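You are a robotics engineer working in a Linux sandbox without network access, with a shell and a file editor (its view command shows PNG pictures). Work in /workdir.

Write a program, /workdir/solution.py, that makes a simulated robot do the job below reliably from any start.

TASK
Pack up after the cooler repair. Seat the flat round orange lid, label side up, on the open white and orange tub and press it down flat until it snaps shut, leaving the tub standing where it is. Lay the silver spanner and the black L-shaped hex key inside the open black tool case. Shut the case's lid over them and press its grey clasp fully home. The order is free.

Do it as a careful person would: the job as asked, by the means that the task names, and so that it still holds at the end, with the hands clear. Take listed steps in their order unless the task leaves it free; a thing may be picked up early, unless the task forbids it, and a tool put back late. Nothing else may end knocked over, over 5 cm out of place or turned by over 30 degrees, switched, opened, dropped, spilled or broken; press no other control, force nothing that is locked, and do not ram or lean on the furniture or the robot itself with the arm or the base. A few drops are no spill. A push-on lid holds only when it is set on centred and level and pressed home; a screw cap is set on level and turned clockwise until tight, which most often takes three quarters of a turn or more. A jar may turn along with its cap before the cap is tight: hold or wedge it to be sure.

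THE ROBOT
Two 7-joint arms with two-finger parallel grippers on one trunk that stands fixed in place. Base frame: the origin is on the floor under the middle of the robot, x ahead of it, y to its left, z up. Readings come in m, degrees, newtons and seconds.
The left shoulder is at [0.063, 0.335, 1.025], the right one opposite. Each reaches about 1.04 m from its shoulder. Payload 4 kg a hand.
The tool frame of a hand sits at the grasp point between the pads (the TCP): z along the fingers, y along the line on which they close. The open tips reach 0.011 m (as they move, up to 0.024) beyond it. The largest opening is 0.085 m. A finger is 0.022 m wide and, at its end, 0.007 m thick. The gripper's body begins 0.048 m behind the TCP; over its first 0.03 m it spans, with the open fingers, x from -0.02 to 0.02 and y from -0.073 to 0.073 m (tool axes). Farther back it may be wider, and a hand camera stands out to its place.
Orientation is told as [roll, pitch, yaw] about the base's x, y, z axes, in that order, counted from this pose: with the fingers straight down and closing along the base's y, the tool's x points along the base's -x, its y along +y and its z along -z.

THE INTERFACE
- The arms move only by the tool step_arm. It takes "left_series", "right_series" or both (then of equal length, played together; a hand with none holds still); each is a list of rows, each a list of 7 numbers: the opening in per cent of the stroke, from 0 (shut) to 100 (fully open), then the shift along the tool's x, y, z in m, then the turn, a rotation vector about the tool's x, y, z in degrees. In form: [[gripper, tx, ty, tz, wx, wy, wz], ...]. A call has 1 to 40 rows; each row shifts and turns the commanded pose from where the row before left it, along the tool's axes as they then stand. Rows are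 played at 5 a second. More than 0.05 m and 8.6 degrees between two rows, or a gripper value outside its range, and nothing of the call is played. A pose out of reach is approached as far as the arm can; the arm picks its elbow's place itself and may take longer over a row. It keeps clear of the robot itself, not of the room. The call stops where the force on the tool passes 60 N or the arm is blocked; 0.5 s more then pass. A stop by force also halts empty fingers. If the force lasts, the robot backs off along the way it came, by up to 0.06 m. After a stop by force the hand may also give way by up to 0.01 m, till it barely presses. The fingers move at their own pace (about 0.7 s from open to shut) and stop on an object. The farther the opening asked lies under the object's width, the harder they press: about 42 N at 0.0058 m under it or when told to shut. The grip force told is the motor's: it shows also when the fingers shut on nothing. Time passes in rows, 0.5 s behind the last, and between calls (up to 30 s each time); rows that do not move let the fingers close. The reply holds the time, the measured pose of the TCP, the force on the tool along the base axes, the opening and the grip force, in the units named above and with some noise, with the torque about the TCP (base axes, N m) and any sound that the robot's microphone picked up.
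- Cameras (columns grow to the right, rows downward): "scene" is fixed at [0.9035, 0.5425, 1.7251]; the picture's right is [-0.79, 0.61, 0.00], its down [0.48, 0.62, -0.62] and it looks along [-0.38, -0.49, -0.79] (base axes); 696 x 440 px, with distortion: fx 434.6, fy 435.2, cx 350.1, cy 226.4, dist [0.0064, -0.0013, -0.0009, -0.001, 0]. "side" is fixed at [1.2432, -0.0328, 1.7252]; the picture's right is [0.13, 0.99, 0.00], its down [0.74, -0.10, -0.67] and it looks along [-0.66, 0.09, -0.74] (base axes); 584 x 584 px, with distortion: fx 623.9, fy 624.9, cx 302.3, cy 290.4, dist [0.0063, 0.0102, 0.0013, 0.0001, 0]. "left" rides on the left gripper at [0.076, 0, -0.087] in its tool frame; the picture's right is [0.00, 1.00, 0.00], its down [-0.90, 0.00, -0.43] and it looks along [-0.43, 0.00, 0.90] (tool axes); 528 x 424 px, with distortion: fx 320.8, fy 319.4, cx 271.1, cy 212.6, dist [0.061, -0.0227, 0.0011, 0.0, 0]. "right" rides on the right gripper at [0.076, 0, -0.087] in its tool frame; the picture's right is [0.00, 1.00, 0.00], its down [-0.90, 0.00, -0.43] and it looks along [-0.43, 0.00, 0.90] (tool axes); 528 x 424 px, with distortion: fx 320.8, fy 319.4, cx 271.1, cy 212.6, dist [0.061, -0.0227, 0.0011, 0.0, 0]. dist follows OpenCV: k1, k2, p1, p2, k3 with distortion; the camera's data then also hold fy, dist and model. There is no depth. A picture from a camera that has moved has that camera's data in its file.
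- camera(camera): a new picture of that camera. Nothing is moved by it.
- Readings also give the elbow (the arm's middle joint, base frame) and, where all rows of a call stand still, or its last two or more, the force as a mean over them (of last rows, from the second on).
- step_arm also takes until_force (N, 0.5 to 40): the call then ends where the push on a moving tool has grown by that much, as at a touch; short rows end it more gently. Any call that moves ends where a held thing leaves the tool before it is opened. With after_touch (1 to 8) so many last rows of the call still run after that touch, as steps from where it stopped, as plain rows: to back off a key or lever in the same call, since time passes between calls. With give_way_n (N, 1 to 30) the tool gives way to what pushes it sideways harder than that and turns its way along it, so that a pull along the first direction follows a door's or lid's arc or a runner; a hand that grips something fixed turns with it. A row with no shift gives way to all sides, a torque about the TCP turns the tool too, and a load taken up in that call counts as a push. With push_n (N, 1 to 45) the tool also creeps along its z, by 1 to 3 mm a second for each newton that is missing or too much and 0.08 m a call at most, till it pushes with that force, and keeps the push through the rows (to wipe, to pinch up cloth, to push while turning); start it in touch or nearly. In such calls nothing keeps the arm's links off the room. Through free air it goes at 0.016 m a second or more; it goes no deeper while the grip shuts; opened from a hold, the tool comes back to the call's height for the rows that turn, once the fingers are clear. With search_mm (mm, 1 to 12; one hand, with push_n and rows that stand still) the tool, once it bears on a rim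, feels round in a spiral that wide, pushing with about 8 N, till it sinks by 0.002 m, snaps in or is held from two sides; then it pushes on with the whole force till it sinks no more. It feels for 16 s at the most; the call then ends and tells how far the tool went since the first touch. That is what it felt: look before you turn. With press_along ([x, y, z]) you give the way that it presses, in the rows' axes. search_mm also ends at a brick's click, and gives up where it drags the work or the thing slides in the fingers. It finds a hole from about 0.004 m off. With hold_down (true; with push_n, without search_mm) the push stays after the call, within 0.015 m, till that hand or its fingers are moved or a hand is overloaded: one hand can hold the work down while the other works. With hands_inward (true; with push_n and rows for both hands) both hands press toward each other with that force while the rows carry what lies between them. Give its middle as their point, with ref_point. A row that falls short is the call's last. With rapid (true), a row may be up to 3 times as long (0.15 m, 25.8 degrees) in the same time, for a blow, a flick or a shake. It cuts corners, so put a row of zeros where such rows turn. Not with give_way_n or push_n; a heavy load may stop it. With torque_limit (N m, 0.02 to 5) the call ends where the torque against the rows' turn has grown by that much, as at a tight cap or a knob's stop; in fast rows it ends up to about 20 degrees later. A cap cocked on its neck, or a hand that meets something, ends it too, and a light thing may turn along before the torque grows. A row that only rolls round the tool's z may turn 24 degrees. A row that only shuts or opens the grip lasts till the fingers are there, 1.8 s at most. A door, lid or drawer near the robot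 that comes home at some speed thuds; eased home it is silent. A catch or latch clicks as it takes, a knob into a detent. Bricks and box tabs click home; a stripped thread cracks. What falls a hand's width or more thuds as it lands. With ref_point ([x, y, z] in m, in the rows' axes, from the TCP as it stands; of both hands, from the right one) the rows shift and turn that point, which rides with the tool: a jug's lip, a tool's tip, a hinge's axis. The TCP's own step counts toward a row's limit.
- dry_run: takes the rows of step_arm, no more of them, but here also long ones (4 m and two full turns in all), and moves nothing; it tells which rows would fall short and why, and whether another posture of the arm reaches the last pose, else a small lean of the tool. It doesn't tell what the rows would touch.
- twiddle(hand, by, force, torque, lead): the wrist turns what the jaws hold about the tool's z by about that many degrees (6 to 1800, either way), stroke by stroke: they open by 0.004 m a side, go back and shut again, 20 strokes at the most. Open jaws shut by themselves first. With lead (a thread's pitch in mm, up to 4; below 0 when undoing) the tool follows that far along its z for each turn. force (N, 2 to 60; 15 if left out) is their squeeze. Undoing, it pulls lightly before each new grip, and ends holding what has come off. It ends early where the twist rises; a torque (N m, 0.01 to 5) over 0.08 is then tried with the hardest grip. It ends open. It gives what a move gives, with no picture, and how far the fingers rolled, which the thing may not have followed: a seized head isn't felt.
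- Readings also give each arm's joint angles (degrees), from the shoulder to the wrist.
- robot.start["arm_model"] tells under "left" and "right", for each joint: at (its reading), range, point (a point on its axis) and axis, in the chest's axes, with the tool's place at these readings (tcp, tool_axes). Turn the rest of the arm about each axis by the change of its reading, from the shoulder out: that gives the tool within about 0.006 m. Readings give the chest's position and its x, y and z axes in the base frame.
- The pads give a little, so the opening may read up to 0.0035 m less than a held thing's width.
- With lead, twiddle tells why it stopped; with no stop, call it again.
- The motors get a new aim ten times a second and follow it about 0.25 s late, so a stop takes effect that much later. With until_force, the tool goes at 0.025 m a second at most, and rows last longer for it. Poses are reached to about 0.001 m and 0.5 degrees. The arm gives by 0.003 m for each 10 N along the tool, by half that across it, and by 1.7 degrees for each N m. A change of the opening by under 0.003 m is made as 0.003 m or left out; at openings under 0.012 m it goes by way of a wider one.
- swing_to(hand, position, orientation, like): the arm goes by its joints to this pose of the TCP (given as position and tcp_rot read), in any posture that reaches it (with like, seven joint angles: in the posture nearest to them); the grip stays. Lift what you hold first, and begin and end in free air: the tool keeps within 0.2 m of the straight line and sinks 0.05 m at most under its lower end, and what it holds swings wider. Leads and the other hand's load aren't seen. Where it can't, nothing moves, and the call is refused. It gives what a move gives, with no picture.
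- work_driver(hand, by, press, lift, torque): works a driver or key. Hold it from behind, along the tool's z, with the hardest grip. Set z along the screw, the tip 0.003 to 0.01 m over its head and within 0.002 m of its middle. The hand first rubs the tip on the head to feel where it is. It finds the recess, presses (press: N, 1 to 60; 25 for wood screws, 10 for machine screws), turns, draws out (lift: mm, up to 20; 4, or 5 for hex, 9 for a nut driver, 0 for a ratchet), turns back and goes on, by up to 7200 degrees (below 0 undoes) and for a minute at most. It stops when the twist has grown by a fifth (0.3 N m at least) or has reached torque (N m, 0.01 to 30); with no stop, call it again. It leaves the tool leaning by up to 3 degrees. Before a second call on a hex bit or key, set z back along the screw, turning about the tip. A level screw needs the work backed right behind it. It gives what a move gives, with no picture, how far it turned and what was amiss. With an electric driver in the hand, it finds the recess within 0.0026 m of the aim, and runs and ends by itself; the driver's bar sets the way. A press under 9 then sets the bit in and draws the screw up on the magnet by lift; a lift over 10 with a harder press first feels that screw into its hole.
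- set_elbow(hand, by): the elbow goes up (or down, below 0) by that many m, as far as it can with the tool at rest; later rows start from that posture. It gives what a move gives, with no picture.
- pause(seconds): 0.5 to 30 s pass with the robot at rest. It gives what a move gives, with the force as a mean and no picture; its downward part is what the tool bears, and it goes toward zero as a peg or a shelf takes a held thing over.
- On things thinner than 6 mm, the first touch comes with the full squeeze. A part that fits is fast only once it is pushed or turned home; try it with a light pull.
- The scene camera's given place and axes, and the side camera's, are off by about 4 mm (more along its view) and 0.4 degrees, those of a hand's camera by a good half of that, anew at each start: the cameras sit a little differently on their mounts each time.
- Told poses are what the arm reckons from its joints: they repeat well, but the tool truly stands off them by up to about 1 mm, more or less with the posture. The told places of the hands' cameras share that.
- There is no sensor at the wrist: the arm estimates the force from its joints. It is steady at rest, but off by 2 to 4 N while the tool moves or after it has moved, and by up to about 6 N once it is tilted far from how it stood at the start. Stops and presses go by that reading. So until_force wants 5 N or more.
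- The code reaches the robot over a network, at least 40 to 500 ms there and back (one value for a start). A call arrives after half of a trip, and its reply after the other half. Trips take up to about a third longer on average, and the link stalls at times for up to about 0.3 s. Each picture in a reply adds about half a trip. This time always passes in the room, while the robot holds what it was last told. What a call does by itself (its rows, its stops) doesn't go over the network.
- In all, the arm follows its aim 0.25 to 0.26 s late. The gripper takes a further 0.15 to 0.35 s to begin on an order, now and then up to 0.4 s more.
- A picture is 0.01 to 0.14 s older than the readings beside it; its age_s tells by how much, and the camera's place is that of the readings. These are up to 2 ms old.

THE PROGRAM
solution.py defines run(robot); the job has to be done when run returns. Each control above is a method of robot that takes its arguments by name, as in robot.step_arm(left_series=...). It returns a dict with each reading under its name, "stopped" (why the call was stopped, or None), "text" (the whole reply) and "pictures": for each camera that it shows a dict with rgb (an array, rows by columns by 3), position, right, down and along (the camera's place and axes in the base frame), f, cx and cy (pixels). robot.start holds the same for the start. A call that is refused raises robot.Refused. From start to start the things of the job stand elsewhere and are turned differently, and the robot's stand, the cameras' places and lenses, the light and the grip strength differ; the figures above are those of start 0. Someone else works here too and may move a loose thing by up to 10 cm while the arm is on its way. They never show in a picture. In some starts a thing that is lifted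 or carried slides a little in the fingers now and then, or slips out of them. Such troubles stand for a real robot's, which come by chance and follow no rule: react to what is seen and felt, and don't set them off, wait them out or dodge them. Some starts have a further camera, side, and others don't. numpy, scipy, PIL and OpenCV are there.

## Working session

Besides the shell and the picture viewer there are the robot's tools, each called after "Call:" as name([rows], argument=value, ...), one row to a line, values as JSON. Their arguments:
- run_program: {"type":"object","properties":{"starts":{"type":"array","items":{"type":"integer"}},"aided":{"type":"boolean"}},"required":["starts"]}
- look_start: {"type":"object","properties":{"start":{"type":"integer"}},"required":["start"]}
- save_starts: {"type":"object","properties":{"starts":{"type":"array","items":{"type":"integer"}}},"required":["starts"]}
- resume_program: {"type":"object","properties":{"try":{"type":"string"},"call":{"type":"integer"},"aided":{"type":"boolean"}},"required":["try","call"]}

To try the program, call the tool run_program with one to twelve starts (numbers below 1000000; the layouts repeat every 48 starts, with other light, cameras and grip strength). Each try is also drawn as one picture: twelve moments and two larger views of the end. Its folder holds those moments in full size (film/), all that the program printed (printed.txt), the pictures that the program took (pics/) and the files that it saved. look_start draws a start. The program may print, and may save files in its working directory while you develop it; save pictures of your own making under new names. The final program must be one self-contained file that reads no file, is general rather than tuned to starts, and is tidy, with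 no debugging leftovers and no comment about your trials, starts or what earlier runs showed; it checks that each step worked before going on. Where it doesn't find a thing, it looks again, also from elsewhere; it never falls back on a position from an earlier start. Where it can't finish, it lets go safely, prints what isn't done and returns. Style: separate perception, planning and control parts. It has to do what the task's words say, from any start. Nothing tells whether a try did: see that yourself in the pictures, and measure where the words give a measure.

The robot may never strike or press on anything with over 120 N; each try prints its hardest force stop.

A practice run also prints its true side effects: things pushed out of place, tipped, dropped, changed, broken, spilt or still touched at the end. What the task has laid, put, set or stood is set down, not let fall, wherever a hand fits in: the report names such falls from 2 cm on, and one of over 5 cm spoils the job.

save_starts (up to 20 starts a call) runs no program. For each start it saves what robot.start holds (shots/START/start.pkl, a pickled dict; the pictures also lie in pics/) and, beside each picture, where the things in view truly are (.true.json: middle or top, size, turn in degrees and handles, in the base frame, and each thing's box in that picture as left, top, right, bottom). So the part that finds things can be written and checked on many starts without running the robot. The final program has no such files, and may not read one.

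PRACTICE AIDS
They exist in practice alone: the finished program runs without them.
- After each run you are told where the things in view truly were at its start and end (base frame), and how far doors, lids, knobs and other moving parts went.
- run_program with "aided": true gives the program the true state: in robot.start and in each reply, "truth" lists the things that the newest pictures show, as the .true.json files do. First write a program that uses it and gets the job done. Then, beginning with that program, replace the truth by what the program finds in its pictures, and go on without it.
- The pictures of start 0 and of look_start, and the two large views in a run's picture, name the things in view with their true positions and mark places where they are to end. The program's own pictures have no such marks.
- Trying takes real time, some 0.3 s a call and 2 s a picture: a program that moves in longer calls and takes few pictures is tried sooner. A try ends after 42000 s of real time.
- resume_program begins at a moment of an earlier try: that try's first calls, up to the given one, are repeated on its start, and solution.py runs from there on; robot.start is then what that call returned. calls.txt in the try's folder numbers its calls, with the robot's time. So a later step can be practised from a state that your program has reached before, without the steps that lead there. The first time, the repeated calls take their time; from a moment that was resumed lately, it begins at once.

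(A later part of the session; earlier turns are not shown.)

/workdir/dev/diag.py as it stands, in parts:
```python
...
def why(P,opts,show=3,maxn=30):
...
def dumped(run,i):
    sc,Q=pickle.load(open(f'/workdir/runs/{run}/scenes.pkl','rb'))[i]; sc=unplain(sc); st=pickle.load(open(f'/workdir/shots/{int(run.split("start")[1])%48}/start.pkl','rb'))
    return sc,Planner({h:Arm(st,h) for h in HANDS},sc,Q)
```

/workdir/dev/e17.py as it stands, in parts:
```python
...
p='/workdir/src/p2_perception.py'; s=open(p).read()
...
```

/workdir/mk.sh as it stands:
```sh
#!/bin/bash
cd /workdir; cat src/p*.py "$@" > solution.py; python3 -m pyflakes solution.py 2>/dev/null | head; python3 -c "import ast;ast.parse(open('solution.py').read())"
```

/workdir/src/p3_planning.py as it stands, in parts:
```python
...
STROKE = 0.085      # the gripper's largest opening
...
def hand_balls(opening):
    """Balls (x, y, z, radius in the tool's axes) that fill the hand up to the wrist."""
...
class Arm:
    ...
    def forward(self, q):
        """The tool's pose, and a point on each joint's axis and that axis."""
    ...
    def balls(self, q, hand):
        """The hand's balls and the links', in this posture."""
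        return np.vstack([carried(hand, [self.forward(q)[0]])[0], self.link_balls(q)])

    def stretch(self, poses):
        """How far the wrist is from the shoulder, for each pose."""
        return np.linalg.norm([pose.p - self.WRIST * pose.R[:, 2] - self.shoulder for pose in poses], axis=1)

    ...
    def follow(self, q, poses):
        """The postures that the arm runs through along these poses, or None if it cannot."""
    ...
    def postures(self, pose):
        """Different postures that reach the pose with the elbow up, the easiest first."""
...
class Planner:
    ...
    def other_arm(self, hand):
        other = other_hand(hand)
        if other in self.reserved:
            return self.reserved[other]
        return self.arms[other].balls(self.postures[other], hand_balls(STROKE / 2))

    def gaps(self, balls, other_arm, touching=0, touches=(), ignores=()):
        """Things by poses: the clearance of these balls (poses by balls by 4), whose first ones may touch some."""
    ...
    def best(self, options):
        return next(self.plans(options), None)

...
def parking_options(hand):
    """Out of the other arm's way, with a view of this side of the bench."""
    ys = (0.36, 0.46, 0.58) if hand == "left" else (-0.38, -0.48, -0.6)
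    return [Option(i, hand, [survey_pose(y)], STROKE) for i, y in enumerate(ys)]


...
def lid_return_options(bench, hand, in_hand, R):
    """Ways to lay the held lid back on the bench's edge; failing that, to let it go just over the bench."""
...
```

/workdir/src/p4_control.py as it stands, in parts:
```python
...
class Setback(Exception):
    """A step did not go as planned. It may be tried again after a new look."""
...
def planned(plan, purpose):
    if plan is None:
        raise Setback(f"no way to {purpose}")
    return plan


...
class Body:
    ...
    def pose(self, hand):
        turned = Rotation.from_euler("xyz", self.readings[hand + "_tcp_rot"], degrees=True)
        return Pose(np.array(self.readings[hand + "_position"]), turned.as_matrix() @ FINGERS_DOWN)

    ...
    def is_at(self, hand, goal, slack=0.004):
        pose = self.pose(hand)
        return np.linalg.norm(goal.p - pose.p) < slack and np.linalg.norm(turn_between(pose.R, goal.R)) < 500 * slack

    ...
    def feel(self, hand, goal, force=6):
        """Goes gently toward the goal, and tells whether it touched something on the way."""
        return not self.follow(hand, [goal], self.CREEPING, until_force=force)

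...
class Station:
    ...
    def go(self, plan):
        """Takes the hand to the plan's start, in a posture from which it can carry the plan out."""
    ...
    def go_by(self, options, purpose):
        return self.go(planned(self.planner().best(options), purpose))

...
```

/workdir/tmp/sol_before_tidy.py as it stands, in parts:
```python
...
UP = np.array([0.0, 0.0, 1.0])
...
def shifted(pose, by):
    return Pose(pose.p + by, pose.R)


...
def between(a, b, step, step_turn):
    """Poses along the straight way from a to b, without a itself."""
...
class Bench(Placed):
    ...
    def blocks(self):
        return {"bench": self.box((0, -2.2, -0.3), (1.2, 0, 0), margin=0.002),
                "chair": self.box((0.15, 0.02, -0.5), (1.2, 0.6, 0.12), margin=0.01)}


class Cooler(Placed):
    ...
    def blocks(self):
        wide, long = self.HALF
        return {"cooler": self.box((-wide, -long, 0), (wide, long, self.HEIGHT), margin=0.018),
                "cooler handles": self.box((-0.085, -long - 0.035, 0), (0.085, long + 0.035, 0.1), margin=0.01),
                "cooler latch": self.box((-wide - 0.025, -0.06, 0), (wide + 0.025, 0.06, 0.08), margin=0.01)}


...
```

Call:
run_program(starts=[29,32,34], aided=true)

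```text
start 29: the program ran to its end; ended at 636 s after 316 calls; force stops 0; side effects: none; picture: runs/048_start29/film.png
truly, at the start (base frame, m): hand cleaner tub middle [0.513, 0.427, 0.925], turned -102.0 degrees; spanner middle [0.589, -0.489, 0.883], turned 116.0 degrees; tool case top [0.517, 0.074, 0.884], turned -51.0 degrees; hex key middle [0.424, -0.154, 0.882], turned 13.0 degrees; tool case lid middle [0.45, 0.157, 1.01], turned to 92.1 degrees (shut 0.0, open 105.0); tool case clasp middle [0.591, -0.018, 0.889], turned to 75.0 degrees (shut 0.0, open 75.0); lid middle [0.37, 0.32, 0.885], turned -90.0 degrees; tool case middle [0.505, 0.06, 0.893], turned -51.0 degrees
truly, at the end (base frame, m): hand cleaner tub middle [0.513, 0.427, 0.925], turned -102.0 degrees; tool case top [0.517, 0.067, 0.884], turned -52.0 degrees; tool case lid middle [0.518, 0.067, 0.91], turned to -0.0 degrees (shut 0.0, open 105.0); tool case clasp middle [0.585, -0.019, 0.905], turned to 0.0 degrees (shut 0.0, open 75.0); lid middle [0.513, 0.427, 0.968], turned -84.0 degrees
truly, parts that move: tool case lid turns from 0 (shut) to 105 (open) degrees: 92.1 at the start, -0 to 105 on the way, -0 at the end; tool case clasp turns from 0 (shut) to 75 (open) degrees: 75 at the start, -0 to 75 on the way, 0 at the end; cooler latch turns from 0 (shut) to 90 (open) degrees: -0 at the start, -0 to -0 on the way, -0 at the end; cooler lid turns from 0 (shut) to 100 (open) degrees: -0 at the start, -0 to -0 on the way, -0 at the end; plain end carrying handle turns from 0 (shut) to 168 (open) degrees: -0 at the start, -0 to -0 on the way, -0 at the end
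setback: the hex key is not seen
setback: the fingers met something at the lid
setback: the lid is not seen
done

start 32: the program ran to its end; ended at 72 s after 37 calls; force stops 0; side effects: none; picture: runs/048_start32/film.png
truly, at the start (base frame, m): hand cleaner tub middle [0.724, 0.35, 0.925], turned 0.0 degrees; spanner middle [0.485, -0.149, 0.883], turned -19.0 degrees; tool case top [0.768, 0.097, 0.884], turned -3.0 degrees; hex key middle [0.685, -0.182, 0.882], turned -40.0 degrees; tool case lid middle [0.663, 0.103, 1.01], turned to 91.5 degrees (shut 0.0, open 105.0); tool case clasp middle [0.886, 0.09, 0.889], turned to 75.0 degrees (shut 0.0, open 75.0); lid middle [0.52, 0.32, 0.885], turned -90.0 degrees
truly, at the end (base frame, m): hand cleaner tub middle [0.724, 0.35, 0.925], turned 0.0 degrees; spanner middle [0.785, 0.079, 0.887], turned -64.0 degrees; tool case top [0.768, 0.097, 0.884], turned -3.0 degrees; hex key middle [0.685, -0.182, 0.882], turned -40.0 degrees; tool case lid middle [0.663, 0.103, 1.01], turned to 91.6 degrees (shut 0.0, open 105.0); tool case clasp middle [0.886, 0.09, 0.889], turned to 75.0 degrees (shut 0.0, open 75.0); tool case middle [0.771, 0.079, 0.893], turned -3.0 degrees; plain end carrying handle middle [0.951, 0.003, 0.942], turned to -0.0 degrees (shut 0.0, open 168.0); lid middle [0.52, 0.32, 0.885], turned -90.0 degrees; stoneware bowl middle [0.93, 0.41, 0.903], turned -90.0 degrees
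truly, parts that move: tool case lid turns from 0 (shut) to 105 (open) degrees: 91.5 at the start, 91.5 to 91.6 on the way, 91.6 at the end; tool case clasp turns from 0 (shut) to 75 (open) degrees: 75 at the start, 75 to 75 on the way, 75 at the end; cooler latch turns from 0 (shut) to 90 (open) degrees: -0 at the start, -0 to -0 on the way, -0 at the end; plain end carrying handle turns from 0 (shut) to 168 (open) degrees: -0 at the start, -0 to -0 on the way, -0 at the end; cooler lid turns from 0 (shut) to 100 (open) degrees: -0 at the start, -0 to -0 on the way, -0 at the end
setback: no way to draw the left arm back
setback: no way to draw the left arm back
setback: no way to draw the left arm back
setback: no way to draw the left arm back
setback: no way to draw the left arm back
setback: no way to draw the left arm back
setback: no way to draw the left arm back
setback: no way to draw the left arm back
setback: no way to draw the left arm back
setback: no way to draw the left arm back
setback: no way to draw the left arm back
setback: no way to draw the left arm back
setback: no way to draw the left arm back
setback: no way to draw the left arm back
setback: no way to draw the left arm back
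setback: no way to draw the left arm back
setback: no way to draw the left arm back
setback: no way to draw the left arm back
setback: no way to draw the left arm back
setback: no way to draw the left arm back
setback: no way to draw the left arm back
setback: no way to draw the left arm back
setback: no way to draw the left arm back
setback: no way to draw the left arm back
setback: no way to draw the left arm back
setback: no way to draw the left arm back
setback: no way to draw the left arm back
setback: no way to draw the left arm back
setback: no way to draw the left arm back
setback: no way to draw the left arm back
setback: no way to draw the left arm back
setback: no way to draw the left arm back
setback: no way to draw the left arm back
setback: no way to draw the left arm back
setback: no way to draw the left arm back
setback: no way to draw the left arm back
not done: the hex key is not in the case; the case is not shut and clasped; the lid is not snapped onto the tub

start 34: the program ran to its end; ended at 533 s after 303 calls; force stops 0; side effects: none; picture: runs/048_start34/film.png
truly, at the start (base frame, m): hand cleaner tub middle [0.785, 0.169, 0.925], turned 163.0 degrees; spanner middle [0.76, -0.167, 0.883], turned -86.0 degrees; tool case top [0.582, -0.098, 0.884], turned 14.0 degrees; hex key middle [0.672, -0.526, 0.882], turned -63.0 degrees; tool case lid middle [0.479, -0.124, 1.01], turned to 92.1 degrees (shut 0.0, open 105.0); tool case clasp middle [0.696, -0.07, 0.889], turned to 75.0 degrees (shut 0.0, open 75.0); tool case middle [0.589, -0.115, 0.893], turned 14.0 degrees
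truly, at the end (base frame, m): hand cleaner tub middle [0.785, 0.169, 0.925], turned 163.0 degrees; spanner middle [0.601, -0.1, 0.887], turned -93.0 degrees; tool case top [0.582, -0.103, 0.884], turned 14.0 degrees; hex key middle [0.654, -0.129, 0.886], turned -92.0 degrees; tool case lid middle [0.583, -0.103, 0.91], turned to -0.0 degrees (shut 0.0, open 105.0); tool case clasp middle [0.689, -0.077, 0.905], turned to 0.0 degrees (shut 0.0, open 75.0)
truly, parts that move: tool case lid turns from 0 (shut) to 105 (open) degrees: 92.1 at the start, -0 to 92.5 on the way, -0 at the end; tool case clasp turns from 0 (shut) to 75 (open) degrees: 75 at the start, -0 to 75 on the way, 0 at the end; plain end carrying handle turns from 0 (shut) to 168 (open) degrees: -0 at the start, -0 to -0 on the way, -0 at the end; cooler latch turns from 0 (shut) to 90 (open) degrees: -0 at the start, -0 to -0 on the way, -0 at the end; cooler lid turns from 0 (shut) to 100 (open) degrees: -0 at the start, -0 to -0 on the way, -0 at the end
setback: the right hand was stopped: stopped in row 7 (right hand): the held thing left the tool; the commanded pose is now the measured one
setback: the spanner is not in the fingers
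done
```

```bash
cd /workdir && cut -c1-230 runs/048_start32/trace.txt | sed -n '1,62p'; cat dev/diag.py | cut -c1-240
```

```text
1 7 swing<travel<go r [0.4398, -0.38, 1.3502] F [-0.3, 1.7, -0.8] w 0.0852    | eaner tub [[0.724 0.35 0.925] 0.0 0] | spanner [[0.485 -0.149 0.883] -19.0 1] | tool case [-3.0] | hex key [[0.685 -0.182 0.882] -40.0 0] |  case lid 
2 15 swing<travel<go l [0.4401, 0.3598, 1.3501] F [0.0, 0.0, -0.8] w 0.0852   
3 VIEW 0 left survey<carry_out 
4 VIEW 1 right survey<carry_out 
5 19 move<travel<go l [0.4397, -0.0001, 1.3504] F [-0.9, 2.7, 0.6] w 0.0852   
6 VIEW 2 left survey<carry_out 
7 23 move<travel<go l [0.4395, 0.3603, 1.3498] F [-0.2, -0.8, 1.4] w 0.0852   
      find_bench [0.4296 0.6465] 0.1  0.4s
      find_cooler [ 1.0355 -0.2825] 16.5  0.3s
      find_case [0.7681 0.0952] -2.9 94.0 1.8s
      find_lid [0.5204 0.3189 0.8895] 0.2s
      find_tub [0.725  0.3482 0.969 ] 0.1s
      find_tool [ 0.4823 -0.1494] -18.8 0.0 0.7s
      find_tool [ 0.6828 -0.1977] -39.5 0.0 1.0s
      find_clutter [<<run_path>.Block object at 0x7f73a0aa66d0>, <<run_path>.Block object at 0x7f73 0.0s
8 VIEW 3 scene case_has_left<stow_tool<<lambd 
9 VIEW 4 side case_has_left<stow_tool<<lambd 
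      plan_tool_transfer left 0.82 {'lean': 28, 'side': 1, 'off_middle': 0} 6.4s
10 40 move<travel<go l [0.4303, -0.1325, 1.0039] F [0.6, 0.8, 1.6] w 0.0852    | case body [[0.771 0.079 0.893] -3.0 0]
11 VIEW 5 left confirm_tool<pick_tool<transfe 
      find_tool [ 0.4815 -0.1496] -18.5 0.0 0.2s
      find_tool_again [ 0.4815 -0.1496] -18.5 0.0 0.2s
12 43 grip<pick_tool<transfer_tool l [0.4309, -0.1322, 1.0039] F [0.7, 1.2, 1.4] w 0.0304   
13 45 move<pick_tool<transfer_tool l [0.4701, -0.1468, 0.9243] F [-0.6, 0.6, 0.2] w 0.0304    | ler latch [[0.854 -0.338 0.944] -0.0]
14 47 feel<pick_tool<transfer_tool l [0.4793, -0.149, 0.9067] F [-1.2, 0.7, 1.9] w 0.0304   
15 48 pick_tool<transfer_tool<stow_tool l [0.4792, -0.1489, 0.9053] F [-1.5, 2.1, 3.9] w 0.0304   
16 50 grip<pick_tool<transfer_tool l [0.4795, -0.1493, 0.9061] F [-0.3, 1.5, 7.0] w 0.0115    | spanner [[0.485 -0.15 0.883] -19.0 1]
17 52 move<pick_tool<transfer_tool l [0.4794, -0.1492, 0.9558] F [-1.6, 0.2, 0.1] w 0.0115    | spanner [[0.485 -0.149 0.933] -19.0 1]
18 VIEW 6 scene case_has_left<track_case<carry  | spanner [[0.485 -0.15 0.933] -19.0 1]
19 VIEW 7 side case_has_left<track_case<carry  | spanner [[0.485 -0.149 0.932] -19.0 1]
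20 60 move<carry_tool<transfer_tool l [0.7816, 0.0803, 0.955] F [-0.6, 0.9, 0.3] w 0.0115    | spanner [[0.785 0.079 0.932] -64.0 1] | ng handle [[0.951 0.003 0.942] -0.0] | ware bowl [[0.93 0.41 0.903] -90.0 0] | ooler lid [[1.03
21 VIEW 8 scene case_has_left<track_case<carry  | spanner [[0.785 0.079 0.931] -64.0 1]
22 VIEW 9 side case_has_left<track_case<carry  | spanner [[0.785 0.079 0.932] -64.0 1]
23 62 move<lay_tool<transfer_tool l [0.7815, 0.0802, 0.9307] F [0.3, 0.0, 2.0] w 0.0115    | spanner [[0.785 0.079 0.907] -64.0 1]
24 64 feel<lay_tool<transfer_tool l [0.7821, 0.0803, 0.9113] F [1.1, -0.5, 2.4] w 0.0115    | spanner [[0.785 0.079 0.888] -64.0 1]
25 66 grip<lay_tool<transfer_tool l [0.782, 0.0804, 0.9114] F [1.1, -0.2, 2.6] w 0.0295    | spanner [[0.785 0.079 0.887] -64.0 1] |  case lid [[0.663 0.103 1.01] 91.6]
26 68 move<lay_tool<transfer_tool l [0.7647, 0.1137, 1.0256] F [-0.5, 1.8, 1.5] w 0.0295   
27 70 grip<check_stowed<stow_tool l [0.7648, 0.1135, 1.0255] F [-0.6, 1.8, 1.8] w 0.0848   
28 VIEW 10 scene case_has_left<check_stowed<sto 
29 VIEW 11 side case_has_left<check_stowed<sto 
30 VIEW 12 left check_stowed<stow_tool<<lambda 
      find_tool [0.7828 0.0767] 119.0 0.004 0.1s
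      SETBACK 0 no way to draw the left arm back
      SETBACK 1 no way to draw the left arm back
      SETBACK 2 no way to draw the left arm back
      SETBACK 3 no way to draw the left arm back
      SETBACK 4 no way to draw the left arm back
      SETBACK 5 no way to draw the left arm back
      SETBACK 6 no way to draw the left arm back
      SETBACK 7 no way to draw the left arm back
      SETBACK 8 no way to draw the left arm back
      SETBACK 9 no way to draw the left arm back
      SETBACK 10 no way to draw the left arm back
      SETBACK 11 no way to draw the left arm back
      SETBACK 12 no way to draw the left arm back
      SETBACK 13 no way to draw the left arm back
      SETBACK 14 no way to draw the left arm back
      SETBACK 15 no way to draw the left arm back
      SETBACK 16 no way to draw the left arm back
      SETBACK 17 no way to draw the left arm back
      SETBACK 18 no way to draw the left arm back
      SETBACK 19 no way to draw the left arm back
exec(open('/workdir/dev/lib.py').read())
from collections import Counter
def setup(n):
    st,sc=true_scene(n); arms={h:Arm(st,h) for h in HANDS}; Q={h:arms[h].postures(survey_pose(y,0.42))[0] for h,y in(('left',0.42),('right',-0.42))}
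    return sc,arms,Q
def worst(P,o):
    balls,touching=loaded_hand(o.opening,o.load); B=carried(balls,traced(o.poses)); res=[]
    for name,block in P.blocks.items():
        if name in o.ignores: continue
        d=block.distance(B[...,:3])-B[...,3]-block.margin
        if name in o.touches: d[:,:touching]=9
        i=np.unravel_index(d.argmin(),d.shape); res.append((d.min(),name,f'{i[0]}/{len(d)}',tuple(balls[i[1]].round(3).tolist())))
    oa=P.other_arm(o.hand); f=B.reshape(-1,4); res.append(((cdist(f[:,:3],oa[:,:3])-f[:,3:]-oa[:,3]).min()-0.015,'other arm','',''))
    return min(res)
def why(P,opts,show=3,maxn=30):
    C=Counter(); near=[]; ok=[]; sm=9
    for o in opts:
        s=P.arms[o.hand].stretch(o.poses); sm=min(sm,s.max())
        if s.max()>P.LONGEST: C['far']+=1; continue
        if s.min()<P.SHORTEST: C['near']+=1; continue
        w=worst(P,o)
        if w[0]<=0: C[w[1]]+=1; near.append((round(w[0],4),*w[1:],o.hand,{k:v for k,v in vars(o).items() if k in('leans','lean','side','way') and k!='way' or k=='way' and len(v)==2})); continue
        ok.append(o)
    ok.sort(key=lambda o:o.cost)
    for o in ok[:maxn]:
        oa=P.other_arm(o.hand)
        if not P.find_postures(o,oa): C['postures']+=1
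        elif o.route is not None and not P.find_route(o,oa): C['route']+=1
        else: C['OK']+=1
    print('  ',dict(C),'least stretch %.3f'%sm)
    if not C['OK']:
        for x in sorted(near,key=lambda x:-x[0])[:show]: print('     ',x)
    return ok
def unplain(x):
    if isinstance(x,tuple) and x[0]=='obj': o=object.__new__(globals()[x[1]]); vars(o).update(unplain(x[2])); return o
    if isinstance(x,tuple) and x[0]=='kind': return {k.name:k for k in TOOLS}[x[1]]
    if isinstance(x,tuple) and x[0]=='dict': return {unplain(k):unplain(v) for k,v in x[1]}
    if isinstance(x,list): return [unplain(v) for v in x]
    return x
def dumped(run,i):
    sc,Q=pickle.load(open(f'/workdir/runs/{run}/scenes.pkl','rb'))[i]; sc=unplain(sc); st=pickle.load(open(f'/workdir/shots/{int(run.split("start")[1])%48}/start.pkl','rb'))
    return sc,Planner({h:Arm(st,h) for h in HANDS},sc,Q)
```

```bash
cd /workdir && cat > tmp/d7.py <<'EOF'
exec(open('/workdir/dev/diag.py').read())
np.set_printoptions(precision=3,suppress=True,linewidth=200)
sc,P=dumped('048_start32',0); why(P,parking_options('left'))
arm=P.arms['left']; q=P.postures['left']; print(np.degrees(q),np.degrees(arm.low),np.degrees(arm.high)); pose=arm.forward(q)[0]; print(pose.p,pose.R[:,2],arm.stretch([pose]))
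oa=P.other_arm('left'); B=hand_balls(STROKE)
def rooms(q):
    g=P.gaps(arm.balls(q,B)[None],oa)[:,0]; n=['arm']+list(P.blocks); return n[g.argmin()],round(g.min(),3)
print(rooms(q))
for shift in [0.1 * UP, -0.1 * pose.R[:, 2], 0.2 * UP - 0.06 * pose.R[:, 2], (1.27 - pose.p[2]) * UP]:
    way=between(pose, shifted(pose, shift), 0.05, 90); w=arm.follow(q,way); print(shift,arm.stretch(way), w and [rooms(x) for x in np.linspace(q,w[-1],6)])
di=np.array([q[0], -0.2, 0.0, 1.3, q[4], np.clip(q[5], -1.3, 1.3), q[6]]); print([rooms(x) for x in np.linspace(q,di,12)])
EOF
python3 tmp/d7.py
```

```text
   {'route': 3} least stretch 0.576
[ -6.3  63.7 -74.8  32.8  46.5  81.9  36.2] [-175. -126. -175.    2. -175. -117. -175.] [175. 126. 175. 145. 175. 117. 175.]
[0.765 0.114 1.025] [ 0.205 -0.418 -0.885] [0.699]
('case lid', np.float64(0.022))
[0.  0.  0.1] [0.713 0.728 0.744] None
[-0.02   0.042  0.089] [0.706 0.717] [('case lid', np.float64(0.022)), ('case lid', np.float64(0.021)), ('case lid', np.float64(0.019)), ('case lid', np.float64(0.018)), ('case lid', np.float64(0.019)), ('case lid', np.float64(0.027))]
[-0.012  0.025  0.253] [0.714 0.732 0.751 0.773 0.796 0.82 ] None
[0.    0.    0.245] [0.72  0.743 0.769 0.797 0.826] None
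[('case lid', np.float64(0.022)), ('case lid', np.float64(0.015)), ('case lid', np.float64(0.011)), ('case lid', np.float64(0.026)), ('case lid', np.float64(0.045)), ('left shoulder', np.float64(0.082)), ('left shoulder', np.float64(0.088)), ('left shoulder', np.float64(0.094)), ('left shoulder', np.float64(0.098)), ('left shoulder', np.float64(0.1)), ('left shoulder', np.float64(0.1)), ('left shoulder', np.float64(0.097))]
```

```bash
cd /workdir && cat > tmp/e32.py <<'EOF'
from dev.ed import sub
sub('p3','''    TRAVEL_ROOMS = (0.06, 0.02)     # the room that is wished for on the way, and the least
''','''    TRAVEL_ROOMS = (0.06, 0.02)     # the room that is wished for on the way, and the least
    TIGHT_ROOMS = (0.012, 0.004, -0.004, -0.02)     # the blocks and balls are larger than what they stand for
''')
sub('p3','''        self.blocks = scene.blocks()
''','''        self.blocks, self.travel_rooms = scene.blocks(), self.TRAVEL_ROOMS
''')
sub('p3','''    def reserving(self, plan):''','''    def squeezing(self):
        """A planner for a move that has to be made, even if the way is tight."""
        later = copy.copy(self)
        later.travel_rooms = self.TIGHT_ROOMS
        return later

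    def reserving(self, plan):''')
sub('p3','for wanted in self.TRAVEL_ROOMS)','for wanted in self.travel_rooms)')
sub('p4','''                self.go_by(options, f"draw the {hand} arm back")''','''                self.go_anyhow(options, f"draw the {hand} arm back")''')
sub('p4','''    def park(self, *hands):''','''    def go_anyhow(self, options, purpose):
        planner, options = self.planner(), list(options)
        return self.go(planned(planner.best(options) or planner.squeezing().best(options), purpose))

    def park(self, *hands):''')
sub('p4','''                plan = station.go_by(lid_return_options(station.scene.bench, hand, in_hand, R), "put the lid back")
                _, above, down, away = plan.poses
''','''                options = lid_return_options(station.scene.bench, hand, in_hand, R)
                _, above, down, away = station.go_anyhow(options, "put the lid back").poses
''')
EOF
PYTHONPATH=. python3 tmp/e32.py; ./mk.sh dev/trace.py; cat > tmp/d7.py <<'EOF'
exec(open('/workdir/dev/diag.py').read())
np.set_printoptions(precision=3,suppress=True,linewidth=200)
sc,P=dumped('048_start32',0); o=parking_options('left'); t=time.time(); p=P.best(o) or P.squeezing().best(o); print(time.time()-t,p.cost,[P.arms['left'].forward(q)[0].p for q in p.route])
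EOF
python3 tmp/d7.py; grep -n -B14 -A3 "SETBACK 1" runs/048_start29/trace.txt | cut -c1-220;  grep -n -B6 -A1 "SETBACK [02]" runs/048_start29/trace.txt | cut -c1-200
```

```text
0.8705563545227051 0.6113116806571447 [array([0.744, 0.156, 1.114]), array([0.44, 0.36, 1.35])]
239-161 421 draw_along<slide_lid<seal_tub l [0.3134, 0.322, 0.9137] F [3.2, -0.8, 7.6] w 0.0    | lid [[0.313 0.32 0.885] -90.0 0]
240-162 423 move<slide_lid<seal_tub l [0.31, 0.3224, 1.0305] F [-1.1, 0.4, 0.6] w 0.0   
241-163 426 grip<slide_lid<seal_tub l [0.3101, 0.3222, 1.0308] F [-1.2, 0.0, 0.2] w 0.0852   
242-164 VIEW 55 left slide_lid<seal_tub<carry_out 
243-      find_lid [0.3152 0.3217 0.8895] 0.0s
244-      find_bench_edge [0.2839 0.651 ] -0.2  0.0s
245-165 430 move<travel<go l [0.441, 0.3589, 1.3508] F [0.6, -1.0, 1.2] w 0.0852   
246-      plan_lid_grip left 2.02 {} 1.0s
247-166 433 swing<travel<go l [0.3732, 0.3591, 1.4247] F [1.1, 1.1, 0.5] w 0.0852   
248-167 436 swing<travel<go l [0.3049, 0.4647, 1.0429] F [-1.6, -0.2, 0.6] w 0.0852   
249-168 439 swing<travel<go l [0.2306, 0.4041, 0.9861] F [-0.5, -0.6, 0.8] w 0.0852   
250-169 441 swing<travel<go l [0.231, 0.4045, 0.8857] F [0.9, -1.1, 3.1] w 0.0852   
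251-170 443 grip<take_lid<lay_lid l [0.2311, 0.4044, 0.886] F [0.9, -1.2, 3.1] w 0.0384   
252-171 448 feel<take_lid<lay_lid l [0.2582, 0.3641, 0.886] F [-2.3, 0.4, 3.2] w 0.0384 stopped in row 17 (left hand): the force on the tool changed by as muc  
253:      SETBACK 1 the fingers met something at the lid
254-172 450 ease_off<withdraw<_traced_withdraw l [0.2382, 0.3937, 0.8861] F [0.2, -1.2, 3.0] w 0.0384   
255-173 451 move<withdraw<_traced_withdraw l [0.2314, 0.4038, 0.8854] F [0.2, -1.2, 2.2] w 0.0384   
256-174 453 grip<travel<go l [0.2315, 0.4038, 0.8855] F [1.1, -0.5, 1.9] w 0.0852   
53-37 VIEW 17 left look_for<stow_tool<<lambda> 
54-38 86 move<travel<go l [0.4395, 0.3604, 1.3507] F [0.6, -1.4, 2.0] w 0.0852   
55-      find_tool None 0.3s
56-      find_tool None 0.1s
57-      find_tool None 1.7s
58-      find_stray_tool None 2.1s
59:      SETBACK 0 the hex key is not seen
60-39 VIEW 18 left survey<carry_out 
--
261-179 VIEW 56 left glance<carry_out 
262-180 VIEW 57 right glance<carry_out 
263-      find_case [0.5187 0.0701] -52.6 0 0.8s
264-      find_lid None 0.1s
265-      find_tub [0.5146 0.4286 0.969 ] 0.1s
266-      find_upturned_lid None 0.1s
267:      SETBACK 2 the lid is not seen
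268-181 VIEW 58 left survey<carry_out 
```

```bash
cd /workdir && cat > tmp/e33.py <<'EOF'
from dev.ed import sub
sub('p4','''    if body.feel(hand, grip, 8):
        raise Setback("the fingers met something at the lid")''','''    if body.feel(hand, grip, 8) and not body.is_at(hand, grip, 0.003):
        raise Setback("the fingers met something at the lid")''')
sub('p4','''                  [("left", 0.58, 0.15), ("left", 0.36, 0.55), ("right", 0.58, -0.15), ("right", 0.4, -0.62)])''','''                  [("left", 0.58, 0.15), ("left", 0.3, 0.22), ("left", 0.36, 0.55),
                   ("right", 0.58, -0.15), ("right", 0.34, -0.62)])''')
EOF
PYTHONPATH=. python3 tmp/e33.py; ./mk.sh dev/trace.py
```

```text
(no output)
```

Call:
run_program(starts=[32,48,49,50,51,52,53,54,55], aided=true)

```text
start 32: the program ran to its end; ended at 1098 s after 641 calls; force stops 13, the hardest at 75 N; side effects: none; picture: runs/049_start32/film.png
truly, at the start (base frame, m): hand cleaner tub middle [0.724, 0.35, 0.925], turned 0.0 degrees; spanner middle [0.485, -0.149, 0.883], turned -19.0 degrees; tool case top [0.768, 0.097, 0.884], turned -3.0 degrees; hex key middle [0.685, -0.182, 0.882], turned -40.0 degrees; tool case lid middle [0.663, 0.103, 1.01], turned to 91.5 degrees (shut 0.0, open 105.0); tool case clasp middle [0.886, 0.09, 0.889], turned to 75.0 degrees (shut 0.0, open 75.0); lid middle [0.52, 0.32, 0.885], turned -90.0 degrees
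truly, at the end (base frame, m): hand cleaner tub middle [0.73, 0.352, 0.925], turned 0.0 degrees; spanner middle [0.738, 0.119, 0.887], turned -64.0 degrees; tool case top [0.769, 0.097, 0.884], turned -5.0 degrees; hex key middle [0.8, 0.154, 0.886], turned -57.0 degrees; tool case lid middle [0.77, 0.096, 0.91], turned to -0.0 degrees (shut 0.0, open 105.0); tool case clasp middle [0.879, 0.088, 0.905], turned to 0.0 degrees (shut 0.0, open 75.0)
truly, parts that move: tool case lid turns from 0 (shut) to 105 (open) degrees: 91.5 at the start, -0 to 91.7 on the way, -0 at the end; tool case clasp turns from 0 (shut) to 75 (open) degrees: 75 at the start, -0 to 75 on the way, 0 at the end; cooler latch turns from 0 (shut) to 90 (open) degrees: -0 at the start, -0 to -0 on the way, -0 at the end; plain end carrying handle turns from 0 (shut) to 168 (open) degrees: -0 at the start, -0 to -0 on the way, -0 at the end; cooler lid turns from 0 (shut) to 100 (open) degrees: -0 at the start, -0 to -0 on the way, -0 at the end
setback: the lid did not snap
setback: the lid did not snap
setback: the lid did not snap
setback: the lid did not snap
setback: the lid did not snap
setback: the lid did not snap
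setback: the lid did not snap
setback: the lid did not snap
setback: the lid did not snap
setback: the lid did not snap
setback: the lid did not snap
setback: the lid did not snap
setback: the lid did not snap
setback: the lid did not snap
setback: the lid did not snap
setback: the lid did not snap
setback: the lid did not snap
done

start 48: the program ran to its end; ended at 405 s after 221 calls; force stops 0; side effects: none; picture: runs/049_start48/film.png
truly, at the start (base frame, m): hand cleaner tub middle [0.891, 0.255, 0.925], turned 29.0 degrees; spanner middle [0.73, -0.285, 0.883], turned 25.0 degrees; tool case top [0.646, 0.104, 0.884], turned -73.0 degrees; hex key middle [0.575, -0.242, 0.882], turned -22.0 degrees; tool case lid middle [0.615, 0.206, 1.01], turned to 92.1 degrees (shut 0.0, open 105.0); tool case clasp middle [0.68, -0.009, 0.889], turned to 75.0 degrees (shut 0.0, open 75.0); lid middle [0.57, 0.32, 0.885], turned -90.0 degrees
truly, at the end (base frame, m): hand cleaner tub middle [0.894, 0.254, 0.925], turned 29.0 degrees; spanner middle [0.657, 0.08, 0.887], turned 24.0 degrees; tool case top [0.648, 0.11, 0.884], turned -75.0 degrees; hex key middle [0.62, 0.13, 0.886], turned 21.0 degrees; tool case lid middle [0.648, 0.11, 0.91], turned to -0.0 degrees (shut 0.0, open 105.0); tool case clasp middle [0.677, 0.004, 0.905], turned to 0.0 degrees (shut 0.0, open 75.0)
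truly, parts that move: tool case lid turns from 0 (shut) to 105 (open) degrees: 92.1 at the start, -0 to 104.5 on the way, -0 at the end; tool case clasp turns from 0 (shut) to 75 (open) degrees: 75 at the start, -0 to 75 on the way, 0 at the end; cooler latch turns from 0 (shut) to 90 (open) degrees: -0 at the start, -0 to -0 on the way, -0 at the end; cooler lid turns from 0 (shut) to 100 (open) degrees: -0 at the start, -0 to -0 on the way, -0 at the end; plain end carrying handle turns from 0 (shut) to 168 (open) degrees: -0 at the start, -0 to -0 on the way, -0 at the end
setback: the lid did not snap
done

start 49: the program ran to its end; ended at 437 s after 232 calls; force stops 0; side effects: none; picture: runs/049_start49/film.png
truly, at the start (base frame, m): hand cleaner tub middle [0.67, 0.438, 0.925], turned -98.0 degrees; spanner middle [0.742, -0.505, 0.883], turned 101.0 degrees; tool case top [0.834, 0.069, 0.884], turned -111.0 degrees; hex key middle [0.567, -0.313, 0.882], turned 97.0 degrees; tool case lid middle [0.872, 0.168, 1.01], turned to 92.1 degrees (shut 0.0, open 105.0); tool case clasp middle [0.792, -0.041, 0.889], turned to 75.0 degrees (shut 0.0, open 75.0)
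truly, at the end (base frame, m): hand cleaner tub middle [0.67, 0.438, 0.925], turned -98.0 degrees; spanner middle [0.806, 0.072, 0.887], turned -153.0 degrees; tool case top [0.834, 0.062, 0.884], turned -110.0 degrees; hex key middle [0.847, -0.008, 0.886], turned 143.0 degrees; tool case lid middle [0.833, 0.061, 0.91], turned to -0.0 degrees (shut 0.0, open 105.0); tool case clasp middle [0.797, -0.042, 0.905], turned to 0.0 degrees (shut 0.0, open 75.0)
truly, parts that move: tool case lid turns from 0 (shut) to 105 (open) degrees: 92.1 at the start, -0 to 105 on the way, -0 at the end; tool case clasp turns from 0 (shut) to 75 (open) degrees: 75 at the start, -0 to 75 on the way, 0 at the end; cooler latch turns from 0 (shut) to 90 (open) degrees: -0 at the start, -0 to -0 on the way, -0 at the end; cooler lid turns from 0 (shut) to 100 (open) degrees: -0 at the start, -0 to -0 on the way, -0 at the end; drain end carrying handle turns from 0 (shut) to 168 (open) degrees: -0 at the start, -0 to -0 on the way, -0 at the end; plain end carrying handle turns from 0 (shut) to 168 (open) degrees: -0 at the start, -0 to -0 on the way, -0 at the end
done

start 50: the program ran to its end; ended at 310 s after 193 calls; force stops 0; side effects: none; picture: runs/049_start50/film.png
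truly, at the start (base frame, m): hand cleaner tub middle [0.616, 0.463, 0.925], turned 3.0 degrees; spanner middle [0.845, -0.46, 0.883], turned -165.0 degrees; tool case top [0.579, -0.092, 0.884], turned -10.0 degrees; hex key middle [0.77, -0.318, 0.882], turned 138.0 degrees; tool case lid middle [0.474, -0.073, 1.01], turned to 92.1 degrees (shut 0.0, open 105.0); tool case clasp middle [0.695, -0.113, 0.889], turned to 75.0 degrees (shut 0.0, open 75.0); tool case middle [0.579, -0.11, 0.893], turned -10.0 degrees; lid middle [0.57, 0.27, 0.885], turned -90.0 degrees
truly, at the end (base frame, m): hand cleaner tub middle [0.618, 0.466, 0.925], turned 4.0 degrees; spanner middle [0.628, -0.107, 0.887], turned -105.0 degrees; tool case top [0.579, -0.096, 0.884], turned -11.0 degrees; hex key middle [0.586, -0.08, 0.886], turned -102.0 degrees; tool case lid middle [0.58, -0.096, 0.91], turned to -0.0 degrees (shut 0.0, open 105.0); tool case clasp middle [0.687, -0.116, 0.905], turned to 0.0 degrees (shut 0.0, open 75.0); lid middle [0.618, 0.466, 0.968], turned -79.0 degrees
truly, parts that move: tool case lid turns from 0 (shut) to 105 (open) degrees: 92.1 at the start, -0 to 92.1 on the way, -0 at the end; tool case clasp turns from 0 (shut) to 75 (open) degrees: 75 at the start, -0 to 75 on the way, 0 at the end; cooler latch turns from 0 (shut) to 90 (open) degrees: -0 at the start, -0 to -0 on the way, -0 at the end; cooler lid turns from 0 (shut) to 100 (open) degrees: -0 at the start, -0 to -0 on the way, -0 at the end; plain end carrying handle turns from 0 (shut) to 168 (open) degrees: -0 at the start, -0 to -0 on the way, -0 at the end
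done

start 51: the program ran to its end; ended at 372 s after 200 calls; force stops 0; side effects: none; picture: runs/049_start51/film.png
truly, at the start (base frame, m): hand cleaner tub middle [0.75, 0.282, 0.925], turned 104.0 degrees; spanner middle [0.771, -0.16, 0.883], turned 15.0 degrees; tool case top [0.592, 0.042, 0.884], turned 80.0 degrees; hex key middle [0.626, -0.305, 0.882], turned 28.0 degrees; tool case lid middle [0.574, -0.063, 1.01], turned to 92.1 degrees (shut 0.0, open 105.0); tool case clasp middle [0.612, 0.158, 0.889], turned to 75.0 degrees (shut 0.0, open 75.0)
truly, at the end (base frame, m): hand cleaner tub middle [0.75, 0.282, 0.925], turned 104.0 degrees; spanner middle [0.607, 0.037, 0.887], turned 14.0 degrees; tool case top [0.594, 0.038, 0.884], turned 80.0 degrees; hex key middle [0.55, 0.072, 0.886], turned 13.0 degrees; tool case lid middle [0.594, 0.039, 0.91], turned to -0.0 degrees (shut 0.0, open 105.0); tool case clasp middle [0.613, 0.147, 0.905], turned to 0.0 degrees (shut 0.0, open 75.0)
truly, parts that move: tool case lid turns from 0 (shut) to 105 (open) degrees: 92.1 at the start, -0 to 105 on the way, -0 at the end; tool case clasp turns from 0 (shut) to 75 (open) degrees: 75 at the start, -0 to 75 on the way, 0 at the end; cooler latch turns from 0 (shut) to 90 (open) degrees: -0 at the start, -0 to -0 on the way, -0 at the end; plain end carrying handle turns from 0 (shut) to 168 (open) degrees: -0 at the start, -0 to -0 on the way, -0 at the end; cooler lid turns from 0 (shut) to 100 (open) degrees: -0 at the start, -0 to -0 on the way, -0 at the end
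done

start 52: the program ran to its end; ended at 347 s after 193 calls; force stops 0; side effects: none; picture: runs/049_start52/film.png
truly, at the start (base frame, m): hand cleaner tub middle [0.808, 0.218, 0.925], turned 70.0 degrees; spanner middle [0.726, -0.235, 0.883], turned 163.0 degrees; tool case top [0.543, 0.046, 0.884], turned -23.0 degrees; hex key middle [0.72, -0.43, 0.882], turned 49.0 degrees; tool case lid middle [0.424, 0.096, 1.006], turned to 105.0 degrees (shut 0.0, open 105.0); tool case clasp middle [0.651, 0.0, 0.889], turned to 75.0 degrees (shut 0.0, open 75.0); tool case middle [0.539, 0.028, 0.893], turned -23.0 degrees
truly, at the end (base frame, m): hand cleaner tub middle [0.808, 0.218, 0.925], turned 70.0 degrees; spanner middle [0.562, 0.054, 0.887], turned -137.0 degrees; tool case top [0.543, 0.05, 0.884], turned -23.0 degrees; hex key middle [0.552, -0.012, 0.886], turned 20.0 degrees; tool case lid middle [0.544, 0.05, 0.91], turned to -0.0 degrees (shut 0.0, open 105.0); tool case clasp middle [0.644, 0.007, 0.905], turned to 0.0 degrees (shut 0.0, open 75.0)
truly, parts that move: tool case lid turns from 0 (shut) to 105 (open) degrees: 105 at the start, -0 to 105 on the way, -0 at the end; tool case clasp turns from 0 (shut) to 75 (open) degrees: 75 at the start, -0 to 75 on the way, 0 at the end; cooler latch turns from 0 (shut) to 90 (open) degrees: -0 at the start, -0 to -0 on the way, -0 at the end; plain end carrying handle turns from 0 (shut) to 168 (open) degrees: -0 at the start, -0 to -0 on the way, -0 at the end; cooler lid turns from 0 (shut) to 100 (open) degrees: -0 at the start, -0 to -0 on the way, -0 at the end
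done

start 53: the program ran to its end; ended at 498 s after 256 calls; force stops 0; side effects: none; picture: runs/049_start53/film.png
truly, at the start (base frame, m): hand cleaner tub middle [0.696, 0.323, 0.925], turned 56.0 degrees; spanner middle [0.658, -0.431, 0.883], turned -75.0 degrees; tool case top [0.624, -0.092, 0.884], turned 95.0 degrees; hex key middle [0.607, -0.273, 0.882], turned -120.0 degrees; tool case lid middle [0.634, -0.198, 1.01], turned to 92.1 degrees (shut 0.0, open 105.0); tool case clasp middle [0.613, 0.025, 0.889], turned to 75.0 degrees (shut 0.0, open 75.0); tool case middle [0.642, -0.087, 0.893], turned 95.0 degrees
truly, at the end (base frame, m): hand cleaner tub middle [0.696, 0.323, 0.925], turned 56.0 degrees; spanner middle [0.631, -0.085, 0.887], turned -1.0 degrees; tool case top [0.629, -0.101, 0.884], turned 95.0 degrees; hex key middle [0.606, -0.14, 0.886], turned 169.0 degrees; tool case lid middle [0.628, -0.1, 0.91], turned to -0.0 degrees (shut 0.0, open 105.0); tool case clasp middle [0.618, 0.009, 0.905], turned to 0.0 degrees (shut 0.0, open 75.0)
truly, parts that move: tool case lid turns from 0 (shut) to 105 (open) degrees: 92.1 at the start, -0 to 105 on the way, -0 at the end; tool case clasp turns from 0 (shut) to 75 (open) degrees: 75 at the start, -0 to 75 on the way, 0 at the end; cooler latch turns from 0 (shut) to 90 (open) degrees: -0 at the start, -0 to -0 on the way, -0 at the end; cooler lid turns from 0 (shut) to 100 (open) degrees: -0 at the start, -0 to -0 on the way, -0 at the end; drain end carrying handle turns from 0 (shut) to 168 (open) degrees: -0 at the start, -0 to -0 on the way, -0 at the end; plain end carrying handle turns from 0 (shut) to 168 (open) degrees: -0 at the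 start, -0 to -0 on the way, -0 at the end
setback: the spanner is not in the fingers
setback: the case is not where it was
done

start 54: the program ran to its end; ended at 462 s after 250 calls; force stops 0; side effects: none; picture: runs/049_start54/film.png
truly, at the start (base frame, m): hand cleaner tub middle [0.581, 0.433, 0.925], turned 84.0 degrees; spanner middle [0.708, -0.427, 0.883], turned 175.0 degrees; tool case top [0.75, -0.001, 0.884], turned 91.0 degrees; hex key middle [0.554, -0.395, 0.882], turned -161.0 degrees; tool case lid middle [0.751, -0.108, 1.01], turned to 92.1 degrees (shut 0.0, open 105.0); tool case clasp middle [0.748, 0.117, 0.889], turned to 75.0 degrees (shut 0.0, open 75.0); lid middle [0.52, 0.22, 0.885], turned -90.0 degrees
truly, at the end (base frame, m): hand cleaner tub middle [0.582, 0.434, 0.925], turned 84.0 degrees; spanner middle [0.737, 0.028, 0.887], turned -157.0 degrees; tool case top [0.752, 0.0, 0.884], turned 92.0 degrees; tool case lid middle [0.752, 0.0, 0.91], turned to -0.0 degrees (shut 0.0, open 105.0); tool case clasp middle [0.749, 0.11, 0.905], turned to 0.0 degrees (shut 0.0, open 75.0); lid middle [0.582, 0.434, 0.968], turned -78.0 degrees
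truly, parts that move: tool case lid turns from 0 (shut) to 105 (open) degrees: 92.1 at the start, -0 to 94.1 on the way, -0 at the end; tool case clasp turns from 0 (shut) to 75 (open) degrees: 75 at the start, -0 to 75 on the way, 0 at the end; cooler latch turns from 0 (shut) to 90 (open) degrees: -0 at the start, -0 to -0 on the way, -0 at the end; cooler lid turns from 0 (shut) to 100 (open) degrees: -0 at the start, -0 to -0 on the way, -0 at the end; plain end carrying handle turns from 0 (shut) to 168 (open) degrees: -0 at the start, -0 to -0 on the way, -0 at the end
setback: the spanner is not in the fingers
done

start 55: the program ran to its end; ended at 348 s after 217 calls; force stops 0; side effects: none; picture: runs/049_start55/film.png
truly, at the start (base frame, m): hand cleaner tub middle [0.665, 0.276, 0.925], turned -98.0 degrees; spanner middle [0.789, -0.264, 0.883], turned 117.0 degrees; tool case top [0.671, 0.002, 0.884], turned 155.0 degrees; hex key middle [0.59, -0.281, 0.882], turned 71.0 degrees; tool case lid middle [0.768, -0.043, 1.01], turned to 92.1 degrees (shut 0.0, open 105.0); tool case clasp middle [0.564, 0.051, 0.889], turned to 75.0 degrees (shut 0.0, open 75.0); lid middle [0.52, 0.27, 0.885], turned -90.0 degrees
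truly, at the end (base frame, m): hand cleaner tub middle [0.666, 0.276, 0.925], turned -97.0 degrees; spanner middle [0.644, -0.08, 0.887], turned 149.0 degrees; tool case top [0.678, 0.003, 0.884], turned 156.0 degrees; hex key middle [0.662, 0.036, 0.886], turned 72.0 degrees; tool case lid middle [0.677, 0.003, 0.91], turned to -0.0 degrees (shut 0.0, open 105.0); tool case clasp middle [0.577, 0.048, 0.905], turned to 0.0 degrees (shut 0.0, open 75.0)
truly, parts that move: tool case lid turns from 0 (shut) to 105 (open) degrees: 92.1 at the start, -0 to 105 on the way, -0 at the end; tool case clasp turns from 0 (shut) to 75 (open) degrees: 75 at the start, -0 to 75 on the way, 0 at the end; cooler latch turns from 0 (shut) to 90 (open) degrees: -0 at the start, -0 to -0 on the way, -0 at the end; cooler lid turns from 0 (shut) to 100 (open) degrees: -0 at the start, -0 to -0 on the way, -0 at the end; plain end carrying handle turns from 0 (shut) to 168 (open) degrees: -0 at the start, -0 to -0 on the way, -0 at the end
done
```

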